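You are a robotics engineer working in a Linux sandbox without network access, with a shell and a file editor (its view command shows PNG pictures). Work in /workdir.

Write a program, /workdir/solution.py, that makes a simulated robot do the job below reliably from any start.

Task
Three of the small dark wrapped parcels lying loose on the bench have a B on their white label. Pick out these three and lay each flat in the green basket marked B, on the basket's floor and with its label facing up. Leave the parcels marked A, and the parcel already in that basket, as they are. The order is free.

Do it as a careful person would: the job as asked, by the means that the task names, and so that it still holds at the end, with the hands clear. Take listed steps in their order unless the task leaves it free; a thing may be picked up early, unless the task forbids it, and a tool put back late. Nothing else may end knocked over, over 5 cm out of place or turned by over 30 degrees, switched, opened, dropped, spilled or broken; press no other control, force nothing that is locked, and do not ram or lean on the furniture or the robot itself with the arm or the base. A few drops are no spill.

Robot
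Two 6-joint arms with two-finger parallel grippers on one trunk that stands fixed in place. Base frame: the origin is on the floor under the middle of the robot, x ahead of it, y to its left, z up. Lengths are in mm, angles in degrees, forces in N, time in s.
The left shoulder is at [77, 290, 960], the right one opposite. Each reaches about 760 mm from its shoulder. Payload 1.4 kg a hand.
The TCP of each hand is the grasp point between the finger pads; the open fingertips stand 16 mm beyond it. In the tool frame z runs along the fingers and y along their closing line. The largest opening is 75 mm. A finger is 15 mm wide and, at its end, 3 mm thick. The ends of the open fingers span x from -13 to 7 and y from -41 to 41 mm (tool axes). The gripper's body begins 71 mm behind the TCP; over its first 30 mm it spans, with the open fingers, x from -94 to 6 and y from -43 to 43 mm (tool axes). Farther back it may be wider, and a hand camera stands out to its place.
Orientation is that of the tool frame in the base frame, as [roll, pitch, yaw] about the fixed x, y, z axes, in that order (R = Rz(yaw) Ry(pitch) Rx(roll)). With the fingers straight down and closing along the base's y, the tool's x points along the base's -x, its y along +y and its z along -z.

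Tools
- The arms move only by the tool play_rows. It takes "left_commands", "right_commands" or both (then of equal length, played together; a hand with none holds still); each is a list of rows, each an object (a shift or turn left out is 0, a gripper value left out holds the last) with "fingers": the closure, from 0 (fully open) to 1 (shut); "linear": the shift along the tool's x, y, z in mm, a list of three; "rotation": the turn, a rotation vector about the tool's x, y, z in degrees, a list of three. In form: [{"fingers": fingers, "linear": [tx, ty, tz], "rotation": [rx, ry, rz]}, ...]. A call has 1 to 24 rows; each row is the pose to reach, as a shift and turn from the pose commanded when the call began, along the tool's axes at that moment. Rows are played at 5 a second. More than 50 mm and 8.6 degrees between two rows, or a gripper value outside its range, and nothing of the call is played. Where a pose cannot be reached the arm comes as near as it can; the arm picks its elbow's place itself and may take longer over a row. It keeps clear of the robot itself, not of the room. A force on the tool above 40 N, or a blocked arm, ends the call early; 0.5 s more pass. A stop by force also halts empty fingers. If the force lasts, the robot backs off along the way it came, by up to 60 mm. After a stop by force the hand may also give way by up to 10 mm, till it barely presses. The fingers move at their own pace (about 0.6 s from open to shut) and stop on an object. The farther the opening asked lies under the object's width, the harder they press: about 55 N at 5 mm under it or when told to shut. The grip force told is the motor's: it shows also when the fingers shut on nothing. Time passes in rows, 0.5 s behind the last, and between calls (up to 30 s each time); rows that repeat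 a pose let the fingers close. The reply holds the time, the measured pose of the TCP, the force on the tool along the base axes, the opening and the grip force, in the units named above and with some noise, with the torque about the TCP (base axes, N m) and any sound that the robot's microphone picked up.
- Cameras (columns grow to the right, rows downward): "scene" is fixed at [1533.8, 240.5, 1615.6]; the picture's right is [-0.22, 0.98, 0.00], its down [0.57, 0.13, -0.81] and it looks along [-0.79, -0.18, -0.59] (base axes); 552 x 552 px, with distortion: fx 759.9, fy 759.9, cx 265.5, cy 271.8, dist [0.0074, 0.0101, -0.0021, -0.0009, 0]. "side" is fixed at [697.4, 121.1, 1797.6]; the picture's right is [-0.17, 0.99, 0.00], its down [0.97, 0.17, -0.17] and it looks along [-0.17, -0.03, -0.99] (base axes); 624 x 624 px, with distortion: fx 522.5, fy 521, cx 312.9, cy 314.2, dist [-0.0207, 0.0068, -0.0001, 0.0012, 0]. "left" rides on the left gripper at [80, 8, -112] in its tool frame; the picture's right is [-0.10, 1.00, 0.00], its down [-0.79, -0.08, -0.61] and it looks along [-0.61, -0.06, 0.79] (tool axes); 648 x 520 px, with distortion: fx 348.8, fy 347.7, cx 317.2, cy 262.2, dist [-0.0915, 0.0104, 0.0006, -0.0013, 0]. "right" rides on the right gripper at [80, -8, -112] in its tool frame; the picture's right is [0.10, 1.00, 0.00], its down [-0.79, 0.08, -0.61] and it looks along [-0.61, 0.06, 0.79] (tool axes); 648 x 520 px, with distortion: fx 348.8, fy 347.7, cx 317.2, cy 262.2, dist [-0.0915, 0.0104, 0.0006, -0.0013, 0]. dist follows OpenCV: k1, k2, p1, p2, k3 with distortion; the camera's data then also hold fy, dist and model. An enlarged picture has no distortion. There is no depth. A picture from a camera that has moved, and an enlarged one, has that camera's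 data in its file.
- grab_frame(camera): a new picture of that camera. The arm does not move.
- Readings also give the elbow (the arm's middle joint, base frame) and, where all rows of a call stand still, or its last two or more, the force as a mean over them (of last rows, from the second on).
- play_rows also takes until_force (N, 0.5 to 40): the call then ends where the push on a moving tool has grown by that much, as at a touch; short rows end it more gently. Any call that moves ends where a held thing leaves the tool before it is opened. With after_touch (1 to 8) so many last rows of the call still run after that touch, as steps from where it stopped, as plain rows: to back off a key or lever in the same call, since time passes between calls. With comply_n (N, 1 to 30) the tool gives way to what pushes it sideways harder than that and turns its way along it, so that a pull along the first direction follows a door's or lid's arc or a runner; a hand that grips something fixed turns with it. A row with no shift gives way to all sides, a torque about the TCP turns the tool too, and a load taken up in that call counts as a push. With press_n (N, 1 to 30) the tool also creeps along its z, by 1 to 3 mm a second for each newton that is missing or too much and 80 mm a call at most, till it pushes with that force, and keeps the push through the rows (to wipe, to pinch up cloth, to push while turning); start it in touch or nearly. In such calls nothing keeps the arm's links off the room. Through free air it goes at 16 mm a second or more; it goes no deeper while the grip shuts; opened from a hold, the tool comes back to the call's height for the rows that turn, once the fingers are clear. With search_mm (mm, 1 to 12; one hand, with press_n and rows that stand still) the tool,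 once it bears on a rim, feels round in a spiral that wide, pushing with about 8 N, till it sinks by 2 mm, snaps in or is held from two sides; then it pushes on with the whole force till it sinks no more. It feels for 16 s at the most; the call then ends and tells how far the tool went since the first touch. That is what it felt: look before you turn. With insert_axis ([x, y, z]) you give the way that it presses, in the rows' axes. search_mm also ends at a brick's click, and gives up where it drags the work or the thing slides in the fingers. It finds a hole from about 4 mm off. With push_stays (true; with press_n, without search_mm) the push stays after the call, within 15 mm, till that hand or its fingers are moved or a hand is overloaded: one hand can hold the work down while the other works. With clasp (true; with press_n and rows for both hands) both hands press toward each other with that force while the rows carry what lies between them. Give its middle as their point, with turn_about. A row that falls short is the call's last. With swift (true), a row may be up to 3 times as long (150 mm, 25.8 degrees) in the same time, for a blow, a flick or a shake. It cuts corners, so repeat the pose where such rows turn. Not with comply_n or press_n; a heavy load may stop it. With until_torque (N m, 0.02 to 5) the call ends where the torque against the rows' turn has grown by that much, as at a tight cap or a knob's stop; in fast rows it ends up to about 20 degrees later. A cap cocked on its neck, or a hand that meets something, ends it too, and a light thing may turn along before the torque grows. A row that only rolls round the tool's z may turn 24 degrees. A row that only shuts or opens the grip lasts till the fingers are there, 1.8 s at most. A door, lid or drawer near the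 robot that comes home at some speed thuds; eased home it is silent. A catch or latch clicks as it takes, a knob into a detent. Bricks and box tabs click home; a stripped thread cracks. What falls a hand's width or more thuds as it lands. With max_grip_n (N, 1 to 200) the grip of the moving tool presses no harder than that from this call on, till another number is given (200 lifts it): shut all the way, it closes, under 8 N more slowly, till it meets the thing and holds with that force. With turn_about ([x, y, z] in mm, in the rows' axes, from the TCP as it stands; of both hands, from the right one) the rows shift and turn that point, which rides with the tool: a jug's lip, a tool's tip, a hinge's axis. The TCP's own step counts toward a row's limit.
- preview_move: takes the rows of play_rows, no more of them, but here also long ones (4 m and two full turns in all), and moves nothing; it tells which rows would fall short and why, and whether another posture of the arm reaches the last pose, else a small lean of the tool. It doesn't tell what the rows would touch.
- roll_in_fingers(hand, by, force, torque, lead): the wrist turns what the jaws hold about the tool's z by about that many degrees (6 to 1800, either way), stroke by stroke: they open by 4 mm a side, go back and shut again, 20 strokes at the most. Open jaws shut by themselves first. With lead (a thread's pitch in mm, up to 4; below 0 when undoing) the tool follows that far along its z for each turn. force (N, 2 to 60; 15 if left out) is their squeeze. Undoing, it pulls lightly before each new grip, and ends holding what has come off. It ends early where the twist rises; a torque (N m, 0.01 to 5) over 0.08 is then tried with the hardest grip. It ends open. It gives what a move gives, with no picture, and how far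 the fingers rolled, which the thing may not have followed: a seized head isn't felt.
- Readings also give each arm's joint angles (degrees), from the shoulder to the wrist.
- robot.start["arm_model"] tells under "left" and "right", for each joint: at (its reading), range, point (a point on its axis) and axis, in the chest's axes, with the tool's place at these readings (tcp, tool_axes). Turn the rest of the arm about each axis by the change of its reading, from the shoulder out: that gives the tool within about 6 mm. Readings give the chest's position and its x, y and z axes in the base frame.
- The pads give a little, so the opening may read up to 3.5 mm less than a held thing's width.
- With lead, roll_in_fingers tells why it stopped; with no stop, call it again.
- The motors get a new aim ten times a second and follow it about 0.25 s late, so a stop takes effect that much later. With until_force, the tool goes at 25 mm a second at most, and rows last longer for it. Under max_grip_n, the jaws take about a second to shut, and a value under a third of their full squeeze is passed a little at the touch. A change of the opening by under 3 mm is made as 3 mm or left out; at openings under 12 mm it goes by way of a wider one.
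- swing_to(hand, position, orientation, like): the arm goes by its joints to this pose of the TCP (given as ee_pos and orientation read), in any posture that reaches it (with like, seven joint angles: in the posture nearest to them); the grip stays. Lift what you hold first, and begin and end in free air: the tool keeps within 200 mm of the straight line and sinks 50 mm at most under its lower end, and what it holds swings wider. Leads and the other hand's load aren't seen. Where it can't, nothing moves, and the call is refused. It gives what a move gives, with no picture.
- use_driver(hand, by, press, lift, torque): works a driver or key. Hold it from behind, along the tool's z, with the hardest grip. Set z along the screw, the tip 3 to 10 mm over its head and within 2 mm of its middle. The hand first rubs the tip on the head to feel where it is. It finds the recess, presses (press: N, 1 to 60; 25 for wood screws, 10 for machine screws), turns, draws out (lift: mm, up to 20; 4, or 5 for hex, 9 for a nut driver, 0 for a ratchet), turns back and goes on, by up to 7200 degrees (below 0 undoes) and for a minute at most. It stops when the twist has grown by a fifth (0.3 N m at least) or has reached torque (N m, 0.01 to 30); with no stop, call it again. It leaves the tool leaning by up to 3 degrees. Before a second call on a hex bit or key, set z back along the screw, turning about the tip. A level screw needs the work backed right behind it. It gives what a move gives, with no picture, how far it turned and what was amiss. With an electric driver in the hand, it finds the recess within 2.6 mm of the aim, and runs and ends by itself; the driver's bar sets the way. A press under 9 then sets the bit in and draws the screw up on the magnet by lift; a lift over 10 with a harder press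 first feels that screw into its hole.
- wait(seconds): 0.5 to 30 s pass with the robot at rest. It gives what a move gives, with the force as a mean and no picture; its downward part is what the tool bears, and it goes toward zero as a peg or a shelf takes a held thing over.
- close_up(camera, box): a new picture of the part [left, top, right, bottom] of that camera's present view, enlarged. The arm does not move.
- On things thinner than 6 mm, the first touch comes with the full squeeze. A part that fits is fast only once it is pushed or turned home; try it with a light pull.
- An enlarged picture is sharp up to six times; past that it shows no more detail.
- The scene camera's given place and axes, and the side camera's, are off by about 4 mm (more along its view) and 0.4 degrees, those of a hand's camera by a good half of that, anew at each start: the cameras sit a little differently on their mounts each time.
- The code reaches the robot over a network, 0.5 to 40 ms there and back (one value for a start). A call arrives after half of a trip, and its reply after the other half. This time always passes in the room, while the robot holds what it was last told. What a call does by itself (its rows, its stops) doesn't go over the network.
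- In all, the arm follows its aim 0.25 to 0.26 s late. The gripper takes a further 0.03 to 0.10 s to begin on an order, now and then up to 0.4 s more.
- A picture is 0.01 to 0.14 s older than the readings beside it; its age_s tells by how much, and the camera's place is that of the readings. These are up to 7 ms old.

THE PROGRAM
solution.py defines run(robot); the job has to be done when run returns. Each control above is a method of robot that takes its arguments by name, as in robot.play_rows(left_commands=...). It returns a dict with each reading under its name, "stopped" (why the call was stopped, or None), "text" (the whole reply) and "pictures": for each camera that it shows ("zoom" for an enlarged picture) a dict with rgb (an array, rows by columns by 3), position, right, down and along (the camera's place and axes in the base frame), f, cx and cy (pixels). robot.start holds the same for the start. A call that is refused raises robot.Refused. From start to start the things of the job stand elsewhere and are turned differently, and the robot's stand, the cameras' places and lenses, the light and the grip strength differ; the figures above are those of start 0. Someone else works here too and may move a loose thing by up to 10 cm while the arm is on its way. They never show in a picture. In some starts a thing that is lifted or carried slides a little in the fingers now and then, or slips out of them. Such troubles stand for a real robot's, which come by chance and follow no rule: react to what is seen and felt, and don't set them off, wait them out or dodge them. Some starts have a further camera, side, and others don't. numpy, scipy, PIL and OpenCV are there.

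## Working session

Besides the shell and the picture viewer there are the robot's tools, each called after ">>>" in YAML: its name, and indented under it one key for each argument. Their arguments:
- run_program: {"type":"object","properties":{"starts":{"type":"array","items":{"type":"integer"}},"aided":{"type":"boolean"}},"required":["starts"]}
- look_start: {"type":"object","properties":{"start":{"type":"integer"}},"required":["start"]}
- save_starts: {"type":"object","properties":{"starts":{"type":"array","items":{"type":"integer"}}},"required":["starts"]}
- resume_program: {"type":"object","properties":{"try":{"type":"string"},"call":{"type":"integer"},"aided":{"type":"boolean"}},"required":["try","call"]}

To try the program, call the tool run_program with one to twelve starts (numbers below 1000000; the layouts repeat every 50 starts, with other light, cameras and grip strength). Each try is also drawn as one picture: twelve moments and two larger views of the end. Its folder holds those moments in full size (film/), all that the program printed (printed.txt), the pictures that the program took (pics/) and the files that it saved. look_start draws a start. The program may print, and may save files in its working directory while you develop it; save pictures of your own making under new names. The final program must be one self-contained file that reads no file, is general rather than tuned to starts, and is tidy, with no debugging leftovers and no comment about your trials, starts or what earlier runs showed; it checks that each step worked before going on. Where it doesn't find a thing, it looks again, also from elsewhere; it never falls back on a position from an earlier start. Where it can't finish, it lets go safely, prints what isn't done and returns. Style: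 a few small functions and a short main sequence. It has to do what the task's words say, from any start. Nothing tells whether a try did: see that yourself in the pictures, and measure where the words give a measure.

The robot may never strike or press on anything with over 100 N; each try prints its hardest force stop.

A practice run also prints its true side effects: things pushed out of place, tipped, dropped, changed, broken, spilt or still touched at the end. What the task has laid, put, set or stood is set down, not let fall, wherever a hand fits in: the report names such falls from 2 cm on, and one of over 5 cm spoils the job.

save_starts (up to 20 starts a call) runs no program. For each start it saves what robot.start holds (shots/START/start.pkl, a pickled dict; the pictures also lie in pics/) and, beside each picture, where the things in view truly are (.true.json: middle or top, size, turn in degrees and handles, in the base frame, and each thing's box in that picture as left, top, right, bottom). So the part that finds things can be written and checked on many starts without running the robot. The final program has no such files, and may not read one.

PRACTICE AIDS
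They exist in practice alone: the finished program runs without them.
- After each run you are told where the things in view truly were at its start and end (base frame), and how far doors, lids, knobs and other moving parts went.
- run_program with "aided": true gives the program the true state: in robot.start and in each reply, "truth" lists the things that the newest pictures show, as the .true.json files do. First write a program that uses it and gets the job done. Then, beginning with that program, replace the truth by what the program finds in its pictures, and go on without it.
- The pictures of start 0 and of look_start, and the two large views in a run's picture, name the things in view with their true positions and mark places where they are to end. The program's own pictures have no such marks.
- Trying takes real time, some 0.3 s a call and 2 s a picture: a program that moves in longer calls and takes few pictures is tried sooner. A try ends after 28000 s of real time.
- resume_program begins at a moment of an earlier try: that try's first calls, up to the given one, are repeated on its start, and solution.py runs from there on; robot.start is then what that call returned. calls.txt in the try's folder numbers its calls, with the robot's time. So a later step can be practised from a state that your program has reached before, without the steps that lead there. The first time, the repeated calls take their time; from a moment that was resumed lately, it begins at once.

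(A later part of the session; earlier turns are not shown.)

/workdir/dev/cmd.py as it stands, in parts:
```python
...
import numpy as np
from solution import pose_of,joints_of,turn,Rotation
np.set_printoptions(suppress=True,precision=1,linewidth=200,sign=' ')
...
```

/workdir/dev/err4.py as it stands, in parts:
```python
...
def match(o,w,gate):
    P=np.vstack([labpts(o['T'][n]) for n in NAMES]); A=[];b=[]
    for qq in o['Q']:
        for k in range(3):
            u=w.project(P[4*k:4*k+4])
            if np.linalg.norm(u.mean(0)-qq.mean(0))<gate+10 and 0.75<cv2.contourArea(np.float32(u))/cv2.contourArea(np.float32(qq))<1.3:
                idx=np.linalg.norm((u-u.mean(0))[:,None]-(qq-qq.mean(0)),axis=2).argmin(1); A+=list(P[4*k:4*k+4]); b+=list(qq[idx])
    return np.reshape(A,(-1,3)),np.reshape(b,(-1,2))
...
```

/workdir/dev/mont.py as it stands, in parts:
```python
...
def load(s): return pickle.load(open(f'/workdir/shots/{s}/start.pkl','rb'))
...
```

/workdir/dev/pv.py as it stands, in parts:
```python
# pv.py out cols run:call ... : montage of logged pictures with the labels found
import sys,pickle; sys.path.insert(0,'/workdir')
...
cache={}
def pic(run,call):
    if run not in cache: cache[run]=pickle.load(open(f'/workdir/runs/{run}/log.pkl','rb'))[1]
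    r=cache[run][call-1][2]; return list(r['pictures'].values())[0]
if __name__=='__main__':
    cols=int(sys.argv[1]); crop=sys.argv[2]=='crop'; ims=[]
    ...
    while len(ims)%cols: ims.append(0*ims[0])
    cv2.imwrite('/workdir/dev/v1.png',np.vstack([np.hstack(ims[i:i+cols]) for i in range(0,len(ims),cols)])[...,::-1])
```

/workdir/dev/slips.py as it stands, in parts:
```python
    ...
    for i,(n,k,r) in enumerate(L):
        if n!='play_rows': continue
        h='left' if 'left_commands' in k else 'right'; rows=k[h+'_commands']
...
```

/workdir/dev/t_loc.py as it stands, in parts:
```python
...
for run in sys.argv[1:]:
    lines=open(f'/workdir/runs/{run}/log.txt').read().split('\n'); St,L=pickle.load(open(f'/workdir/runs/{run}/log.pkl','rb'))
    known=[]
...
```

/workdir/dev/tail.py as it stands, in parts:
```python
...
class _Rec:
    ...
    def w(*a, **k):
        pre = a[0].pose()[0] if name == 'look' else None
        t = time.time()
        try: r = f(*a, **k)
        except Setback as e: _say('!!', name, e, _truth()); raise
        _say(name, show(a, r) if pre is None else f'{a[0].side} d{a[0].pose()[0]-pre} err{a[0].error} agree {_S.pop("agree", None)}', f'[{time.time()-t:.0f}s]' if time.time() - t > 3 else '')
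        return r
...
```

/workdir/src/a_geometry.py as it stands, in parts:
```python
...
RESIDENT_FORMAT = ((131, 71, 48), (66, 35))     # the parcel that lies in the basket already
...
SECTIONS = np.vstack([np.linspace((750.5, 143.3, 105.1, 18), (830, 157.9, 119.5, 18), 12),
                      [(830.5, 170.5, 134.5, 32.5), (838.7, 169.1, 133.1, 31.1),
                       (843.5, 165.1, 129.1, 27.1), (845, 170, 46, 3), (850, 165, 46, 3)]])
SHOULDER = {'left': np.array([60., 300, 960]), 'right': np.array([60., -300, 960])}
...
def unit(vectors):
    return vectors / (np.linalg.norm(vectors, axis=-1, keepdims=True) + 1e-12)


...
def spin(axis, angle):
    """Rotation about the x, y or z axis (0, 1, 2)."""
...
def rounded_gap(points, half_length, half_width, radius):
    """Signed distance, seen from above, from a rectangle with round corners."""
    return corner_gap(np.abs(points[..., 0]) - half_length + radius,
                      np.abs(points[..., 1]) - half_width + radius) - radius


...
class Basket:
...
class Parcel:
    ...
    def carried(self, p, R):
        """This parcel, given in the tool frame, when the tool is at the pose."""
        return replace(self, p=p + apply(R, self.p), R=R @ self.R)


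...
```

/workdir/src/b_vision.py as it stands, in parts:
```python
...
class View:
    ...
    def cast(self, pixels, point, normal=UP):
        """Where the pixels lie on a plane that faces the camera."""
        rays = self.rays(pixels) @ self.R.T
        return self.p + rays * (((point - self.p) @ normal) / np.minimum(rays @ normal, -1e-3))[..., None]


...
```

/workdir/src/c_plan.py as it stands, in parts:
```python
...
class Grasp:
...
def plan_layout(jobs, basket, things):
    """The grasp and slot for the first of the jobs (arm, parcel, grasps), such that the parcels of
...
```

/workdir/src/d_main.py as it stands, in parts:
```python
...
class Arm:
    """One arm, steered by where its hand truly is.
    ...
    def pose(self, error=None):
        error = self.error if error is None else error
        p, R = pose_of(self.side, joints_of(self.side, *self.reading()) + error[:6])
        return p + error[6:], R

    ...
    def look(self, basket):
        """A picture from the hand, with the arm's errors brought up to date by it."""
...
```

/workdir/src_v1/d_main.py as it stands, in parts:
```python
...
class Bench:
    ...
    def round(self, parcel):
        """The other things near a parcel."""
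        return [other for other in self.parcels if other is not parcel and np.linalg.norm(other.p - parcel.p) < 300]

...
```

```bash
cd /workdir && cat > dev/stat2.py <<'E'
import sys,re,pickle,numpy as np; sys.path.insert(0,'/workdir'); import solution as S
np.set_printoptions(suppress=True,precision=0,linewidth=200,sign=' ')
num=lambda s:np.array([float(x) for x in re.findall(r'-?\d+\.?\d*',s)])
N={78:'8 by 4 by 2 cm boxed parcel',86:'9 by 6 by 3 cm bundled parcel',109:'11 by 5 by 4 cm bundled parcel'}; H={78:23,86:33,109:42}; A=[]
for run in sys.argv[1:]:
    T=open(run+'/log.txt').read().split('\n'); St,L=pickle.load(open(run+'/log.pkl','rb'))
    for i,l in enumerate(T):
        if ' survey B' in l: B=num(l.split('B[')[1].split(']')[0])
        if ' look ' in l: side=l.split()[3]; err=num(l.split('err')[1].split('agree')[0]); cl=int(l.split()[0])
        if 'check_hold was' in l: w=num(l.split('now')[1]); uns='UNSEEN' in l
        if re.match(r' *\d+ +\d+ place ',l):
            m=re.search(r'<released (\d+) \[([^]]*)\] y(-?\d+)',l); k=int(m[1]); plan=num(m[2])[:2]-B; c=int(l.split()[0])
            def at(c):
                class R: start=L[c-1][2]
                arm=S.Arm(R,side); arm.error=err; q=S.Parcel(w[:3],S.spin(1,w[3]),None).carried(*arm.pose()); ctr=q.p-H[k]/2*q.R[:,2]
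                tr=L[c-1][2]['truth']; t=[t for t in tr if t['name']==N[k]]; b=[t for t in tr if t['name']=='basket']
                if not t or not b: return ctr-np.r_[B,0],np.full(3,np.nan)
                return ctr-np.r_[B,0], np.array(t[0]['centre'])-np.r_[b[0]['centre'][:2],0]
            e0,t0=at(cl-1); e2,t2=at(c-2); e1,t1=at(c-1); _,t3=at(c)
            rad=S.unit(np.r_[B+plan,0]-S.SHOULDER[side]*(1,1,0)); F=np.array([rad,np.cross(S.UP,rad),S.UP])
            row=[F@(t0-e0),F@(t2-e2),F@(t1-e1),(F@np.r_[e1[:2]-plan,0])[:2],(F@(t3-t1))]; A.append(np.concatenate(row))
            print(run[9:],k,side[0],'U' if uns else ' ','est.err top',row[0],'mid',row[1],'bottom',row[2],'track',row[3],'release',row[4])
A=np.array(A); print('mean',np.nanmean(A,0).round(1).tolist()); print('std',np.nanstd(A,0).round(1).tolist())
E
python dev/stat2.py runs/009_*
```

```text
start0 78 l   est.err top [ 9. -0. -1.] mid [ 8. -0. -2.] bottom [ 8. -0. -1.] track [ 7. -3.] release [ 0. -1. -3.]
start0 109 r U est.err top [ 2. -0. -6.] mid [ 1.  1. -7.] bottom [ 1.  2. -6.] track [ 2.  3.] release [ 7. -4. -3.]
start0 86 l   est.err top [ 2. -5.  1.] mid [ 2. -3.  1.] bottom [ 2. -2.  1.] track [ 5.  2.] release [ 2. -3. -5.]
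start10 78 l   est.err top [-6. -3.  3.] mid [-5. -1.  4.] bottom [-4.  1.  4.] track [ 1. -2.] release [ 2.  0. -3.]
start10 109 r   est.err top [-2.  1.  1.] mid [-2. -0.  1.] bottom [-2.  0.  1.] track [-3.  3.] release [ 6. -3. -4.]
start10 86 l   est.err top [-4. -6. -0.] mid [-4. -5.  0.] bottom [-4. -3. -0.] track [-2. -0.] release [ 3. -3. -8.]
start11 78 l U est.err top [-4. -5. -0.] mid [-4. -5. -0.] bottom [-4. -4. -0.] track [ 1.  3.] release [  9.  -7. -15.]
start11 86 l   est.err top [-2. -2. -1.] mid [-2.  1. -1.] bottom [-1.  2.  0.] track [ 1.  0.] release [ 2. -1. -7.]
start11 109 r   est.err top [-5. -0.  3.] mid [-5. -2.  2.] bottom [-5. -2.  2.] track [ 1. -1.] release [ 4.  2. -2.]
start12 78 l   est.err top [-3.  1. -0.] mid [-2.  2. -1.] bottom [-1.  4.  0.] track [ 1.  0.] release [ 1.  1. -2.]
start12 86 l   est.err top [-1. -2.  1.] mid [ 0. -2.  1.] bottom [ 1. -1.  1.] track [ 5. -1.] release [ 0.  0. -1.]
start12 109 r   est.err top [-6.  7.  4.] mid [-6.  8.  6.] bottom [-6.  8.  7.] track [ 1.  2.] release [-1. -1. -1.]
start3 78 l   est.err top [-3.  4. -1.] mid [-3.  1. -3.] bottom [-3.  0. -1.] track [ 1. -1.] release [ 2.  1. -6.]
start3 109 r   est.err top [ 0.  5.  1.] mid [ 0.  4.  0.] bottom [-1.  3. -0.] track [-1. -1.] release [ 1. -0. -2.]
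start3 86 l   est.err top [-4. -5.  2.] mid [-3. -7.  4.] bottom [-3. -7.  4.] track [ 1. -1.] release [ 0.  0. -1.]
start4 78 l   est.err top [-1.  2. -3.] mid [-1. -0. -3.] bottom [-0. -0. -1.] track [ 2. -1.] release [-1.  2. -4.]
start4 86 l   est.err top [-3.  0.  0.] mid [-2. -0.  0.] bottom [-3. -2.  2.] track [ 1. -3.] release [ 0.  1. -3.]
start4 109 r   est.err top [ 1.  1.  2.] mid [-2.  9.  1.] bottom [-5. 21.  1.] track [-4.  1.] release [  7.  -0. -14.]
start5 78 l   est.err top [ 4. -9. -2.] mid [  4. -11.  -3.] bottom [  3. -10.  -3.] track [ 2.  1.] release [ 0.  0. -2.]
start5 86 l U est.err top [ 4. -4. -7.] mid [ 3.  0. -8.] bottom [ 3.  2. -6.] track [ 12.   3.] release [ 0.  0. -6.]
start6 78 l   est.err top [ 2. -3. -4.] mid [ 2. -2. -5.] bottom [ 3. -3. -4.] track [-2. -1.] release [-1.  1. -1.]
start6 86 l   est.err top [ 1. -2. -1.] mid [ 1. -1. -1.] bottom [ 1. -1.  0.] track [ 2. -3.] release [ 0.  0. -4.]
start6 109 r U est.err top [ 4.  2.  1.] mid [ 5.  1. -4.] bottom [ 5. -0. -4.] track [ 5.  2.] release [ 1. -1.  0.]
start8 78 l   est.err top [-1. -4. -3.] mid [-3. -5. -3.] bottom [-1. -8. -6.] track [ 5.  4.] release [ 3. -3. -7.]
start8 86 l   est.err top [-1. -4. -0.] mid [-1. -6. -0.] bottom [  0. -10.  -4.] track [ 1.  1.] release [ 2.  1. -8.]
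start8 109 r   est.err top [-3.  2.  0.] mid [-2.  1.  1.] bottom [-2.  1.  1.] track [-2.  3.] release [ 1. -3. -7.]
start9 78 l   est.err top [ 5. -0. -1.] mid [ 6. -1. -1.] bottom [ 6. -1. -0.] track [ 3. -1.] release [ 0.  1. -3.]
start9 109 r   est.err top [-4.  5.  2.] mid [-3.  5.  2.] bottom [-4.  6.  3.] track [ 1.  2.] release [-1. -4. -3.]
start9 86 l   est.err top [ 5. -1. -4.] mid [ 5. -4. -4.] bottom [ 5. -3. -4.] track [-2.  3.] release [  5.  -3. -15.]
mean [-0.5, -0.9, -0.5, -0.4, -0.8, -0.8, -0.3, -0.3, -0.4, 1.5, 0.4, 1.9, -0.9, -4.8]
std [3.7, 3.6, 2.5, 3.4, 4.1, 3.1, 3.6, 5.7, 3.1, 3.2, 2.1, 2.5, 2.1, 4.0]
```

```bash
cd /workdir && cat > dev/t_ord.py <<'E'
import sys,itertools,time; sys.path.insert(0,'/workdir')
import numpy as np, solution as S
np.set_printoptions(suppress=True,precision=0,linewidth=200,sign=' ')
class R: start={f'{h}_{k}':v for h in('left','right') for k,v in(('ee_pos',[300,0,980]),('orientation',[180,0,180]))}
arms={h:S.Arm(R,h) for h in('left','right')}
def gr(p): return [S.Grasp(((l-10)/45)**2+max(l-25,0)/10,None,75,l,(13-.7*p.size[2])*S.UP) for l in S.LEANS]
P=[S.Parcel(np.zeros(3),np.eye(3),s,l) for s,l in S.LOOSE_FORMATS]
jobs=[(arms[h],p,gr(p)) for h,p in zip(('left','left','right'),P)]
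for bx,by in eval(sys.argv[1]):
    B=S.Basket(np.array([bx,by,0.]),np.eye(3)); res=S.Parcel(np.array([bx+80,by+30,801.]),S.spin(2,88),S.RESIDENT_FORMAT[0])
    print(bx,by,' '.join('%s:%.1f'%(''.join('sml'[i] for i in o),S.plan_layout([jobs[i] for i in o],B,[res])[2]) for o in itertools.permutations(range(3))),flush=True)
E
(OMP_NUM_THREADS=1 python dev/t_ord.py "[(640,-70),(640,-20),(640,30),(590,-70)]" > /tmp/o1 & OMP_NUM_THREADS=1 python dev/t_ord.py "[(590,-20),(540,-70),(540,30),(590,30)]" > /tmp/o2; wait); cat /tmp/o1 /tmp/o2; sed -E 's/ +/ /g' runs/009_start4/log.txt | grep 'plan_layout' | tail -4| cut -c1-150
```

```text
 48 69 plan_layout cost 7.1 grasp 0.7 [583.4 264.1 775.8] [25.9 25. 0. ] open 75.0 slot [-88.6 -71. -5.7 26.9 -20. ] 
 71 100 plan_layout cost 7.5 grasp 0.7 [565.6 264.4 775.7] [15. 25. 0.] open 75.0 slot [-80.3 -13.7 -20.4 25.1 5.3] 
 100 143 plan_layout cost 6.1 grasp 1.5 [ 478.9 -190.5 772.6] [75.2 35. 0. ] open 75.0 slot [ 18.6 -51.1 -25.1 44.3 12.5] 
 114 160 plan_layout cost 5.9 grasp 0.3 [ 484.7 -251.6 773.6] [76.7 20. 0. ] open 75.0 slot [ 10.4 -35.3 81.4 32.2 -20. ] Traceback (most recent call last):
  File "/workdir/dev/t_ord.py", line 11, in <module>
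    print(bx,by,' '.join('%s:%.1f'%(''.join('sml'[i] for i in o),S.plan_layout([jobs[i] for i in o],B,[res])[2]) for o in itertools.permutations(range(3))),flush=True)
                ~~~~~~~~^^^^^^^^^^^^^^^^^^^^^^^^^^^^^^^^^^^^^^^^^^^^^^^^^^^^^^^^^^^^^^^^^^^^^^^^^^^^^^^^^^^^^^^^^^^^^^^^^^^^^^^^^^^^^^^^^^^^^^^^^^^^^^^^^^^
  File "/workdir/dev/t_ord.py", line 11, in <genexpr>
    print(bx,by,' '.join('%s:%.1f'%(''.join('sml'[i] for i in o),S.plan_layout([jobs[i] for i in o],B,[res])[2]) for o in itertools.permutations(range(3))),flush=True)
                                                                 ~~~~~~~~~~~~~^^^^^^^^^^^^^^^^^^^^^^^^^^^^^^
  File "/workdir/solution.py", line 1062, in w
    _say(name, show(a, r) if pre is None else f'{a[0].side} d{a[0].pose()[0]-pre} err{a[0].error} agree {_S.pop("agree", None)}', f'[{time.time()-t:.0f}s]' if time.time() - t > 3 else '')
               ~~~~^^^^^^
  File "/workdir/solution.py", line 1071, in <lambda>
    _wrap(None, 'plan_layout', lambda a, r: f'cost {r[2]:.1f} grasp {r[0].cost:.1f} {r[0].pose[0]} {_ang(r[0].pose[1])} open {r[0].opening} slot {r[1]}')
                                                                                     ~~~~~~~~~^^^
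TypeError: 'NoneType' object is not subscriptable
Traceback (most recent call last):
  File "/workdir/dev/t_ord.py", line 11, in <module>
    print(bx,by,' '.join('%s:%.1f'%(''.join('sml'[i] for i in o),S.plan_layout([jobs[i] for i in o],B,[res])[2]) for o in itertools.permutations(range(3))),flush=True)
                ~~~~~~~~^^^^^^^^^^^^^^^^^^^^^^^^^^^^^^^^^^^^^^^^^^^^^^^^^^^^^^^^^^^^^^^^^^^^^^^^^^^^^^^^^^^^^^^^^^^^^^^^^^^^^^^^^^^^^^^^^^^^^^^^^^^^^^^^^^^
  File "/workdir/dev/t_ord.py", line 11, in <genexpr>
    print(bx,by,' '.join('%s:%.1f'%(''.join('sml'[i] for i in o),S.plan_layout([jobs[i] for i in o],B,[res])[2]) for o in itertools.permutations(range(3))),flush=True)
                                                                 ~~~~~~~~~~~~~^^^^^^^^^^^^^^^^^^^^^^^^^^^^^^
  File "/workdir/solution.py", line 1062, in w
    _say(name, show(a, r) if pre is None else f'{a[0].side} d{a[0].pose()[0]-pre} err{a[0].error} agree {_S.pop("agree", None)}', f'[{time.time()-t:.0f}s]' if time.time() - t > 3 else '')
               ~~~~^^^^^^
  File "/workdir/solution.py", line 1071, in <lambda>
    _wrap(None, 'plan_layout', lambda a, r: f'cost {r[2]:.1f} grasp {r[0].cost:.1f} {r[0].pose[0]} {_ang(r[0].pose[1])} open {r[0].opening} slot {r[1]}')
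                                                                                     ~~~~~~~~~^^^
TypeError: 'NoneType' object is not subscriptable
```

```bash
cd /workdir && cat > dev/mk.sh <<'E'
#!/bin/bash
# mk.sh [debug [noside]] ; also writes dev/sol.py (clean copy for offline tests)
cd /workdir; cat src/a_geometry.py src/b_vision.py src/c_plan.py src/d_main.py > solution.py; cp solution.py dev/sol.py
if [ "$1" = debug ]; then echo "NOSIDE = $([ "$2" = noside ] && echo True || echo False)" >> solution.py; cat dev/tail.py >> solution.py; fi
python -c "import solution" && wc -l dev/sol.py
E
dev/mk.sh debug; sed -i 's/solution as S/sol as S/; s/from solution import/from sol import/' dev/t_ord.py dev/stat2.py dev/t_loc.py dev/pv.py dev/cmd.py
(OMP_NUM_THREADS=1 python dev/t_ord.py "[(640,-70),(640,-20),(640,30),(590,-70)]" > /tmp/o1 2>&1 & OMP_NUM_THREADS=1 python dev/t_ord.py "[(590,-20),(540,-70),(540,30),(590,30)]" > /tmp/o2 2>&1; wait); cat /tmp/o1 /tmp/o2 | cut -c1-200
```

```text
1026 dev/sol.py
640 -70 sml:7.1 slm:7.9 msl:10.7 mls:6.3 lsm:7.3 lms:6.9
640 -20 sml:4.0 slm:3.6 msl:4.4 mls:3.5 lsm:2.7 lms:2.8
640 30 sml:2.4 slm:4.2 msl:4.2 mls:4.1 lsm:2.6 lms:2.3
590 -70 sml:2.6 slm:1.8 msl:2.3 mls:2.1 lsm:1.7 lms:2.0
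590 -20 sml:2.0 slm:1.7 msl:2.1 mls:1.7 lsm:1.4 lms:1.4
540 -70 sml:1.1 slm:0.9 msl:1.4 mls:1.3 lsm:0.9 lms:1.1
540 30 sml:1.0 slm:0.8 msl:1.0 mls:1.1 lsm:0.6 lms:1.0
590 30 sml:1.1 slm:1.4 msl:1.4 mls:1.7 lsm:1.4 lms:1.5
```

```bash
cd /workdir && cat > dev/t_look.py <<'E'
# overlay of edge pixels for looks: t_look.py rej|run:call ... 
import sys,re,pickle,glob; sys.path.insert(0,'/workdir/dev')
import numpy as np,cv2,sol as S
from pv import pic,cache
np.set_printoptions(suppress=True,precision=1,linewidth=200)
num=lambda s:np.array([float(x) for x in re.findall(r'-?\d+\.?\d*',s)])
def looks(run):
    prev={h:np.zeros(9) for h in('left','right')}; T=open(f'/workdir/runs/{run}/log.txt').read().split('\n')
    B=num([l for l in T if ' survey B' in l][0].split('B[')[1].split(']')[0])
    for l in T:
        if ' look ' in l and 'agree' in l:
            side=l.split()[3]; err=num(l.split('err')[1].split('agree')[0]); a=num(l.split('agree')[1].split(')')[0]) if 'None' not in l else []
            yield int(l.split()[0]),side,prev[side],err,a,B; prev[side]=err
if __name__=='__main__':
  ims=[]
  for run in sorted(p.split('/')[-1] for p in glob.glob('/workdir/runs/'+sys.argv[1])):
    for c,side,prev,err,a,B in looks(run):
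        if len(a)>1 and a[0]<=max(35,.35*a[1]) and len(ims)<9:
            p=pic(run,c)
            class R:
                start=[r for n,k,r in cache[run][:c-1] if n=='play_rows'][-1]
                def grab_frame(camera): return {'pictures':{camera:p}}
            arm=S.Arm(R,side); arm.error=err; arm.cov=np.eye(9)*.5; st={}
            fo=S.fit_outline
            def f(view,edge,*k): st['e']=edge; r=fo(view,edge,*k); st['r']=r; return r
            S.fit_outline=f; bas=S.Basket(np.r_[B,0],np.eye(3)); v=arm.look(bas); S.fit_outline=fo
            im=(255*(cv2.undistort(p['rgb'],v.K,np.array(p['dist'],float))/255.)**.7).astype(np.uint8)[...,::-1].copy()
            for u in st['e'][0]:
                pts=v.cast(np.tile(u,(len(S.SECTIONS),1)),S.SECTIONS[:,:1]*S.UP); g=S.rounded_gap(pts-bas.p,*S.SECTIONS[:,1:].T).min()
                cv2.circle(im,np.int32(u),2,(255,0,0) if abs(g)<8 else (0,0,255),-1)
            im=cv2.resize(im,(432,347),interpolation=cv2.INTER_AREA); cv2.putText(im,f'{run}:{c} {a}',(2,12),0,.4,(0,255,255)); ims.append(im)
  while len(ims)%3: ims.append(0*ims[0])
  cv2.imwrite('/workdir/dev/v1.png',np.vstack([np.hstack(ims[i:i+3]) for i in range(0,len(ims),3)]))
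E
python dev/t_look.py '009_*'
```

```text
(no output)
```

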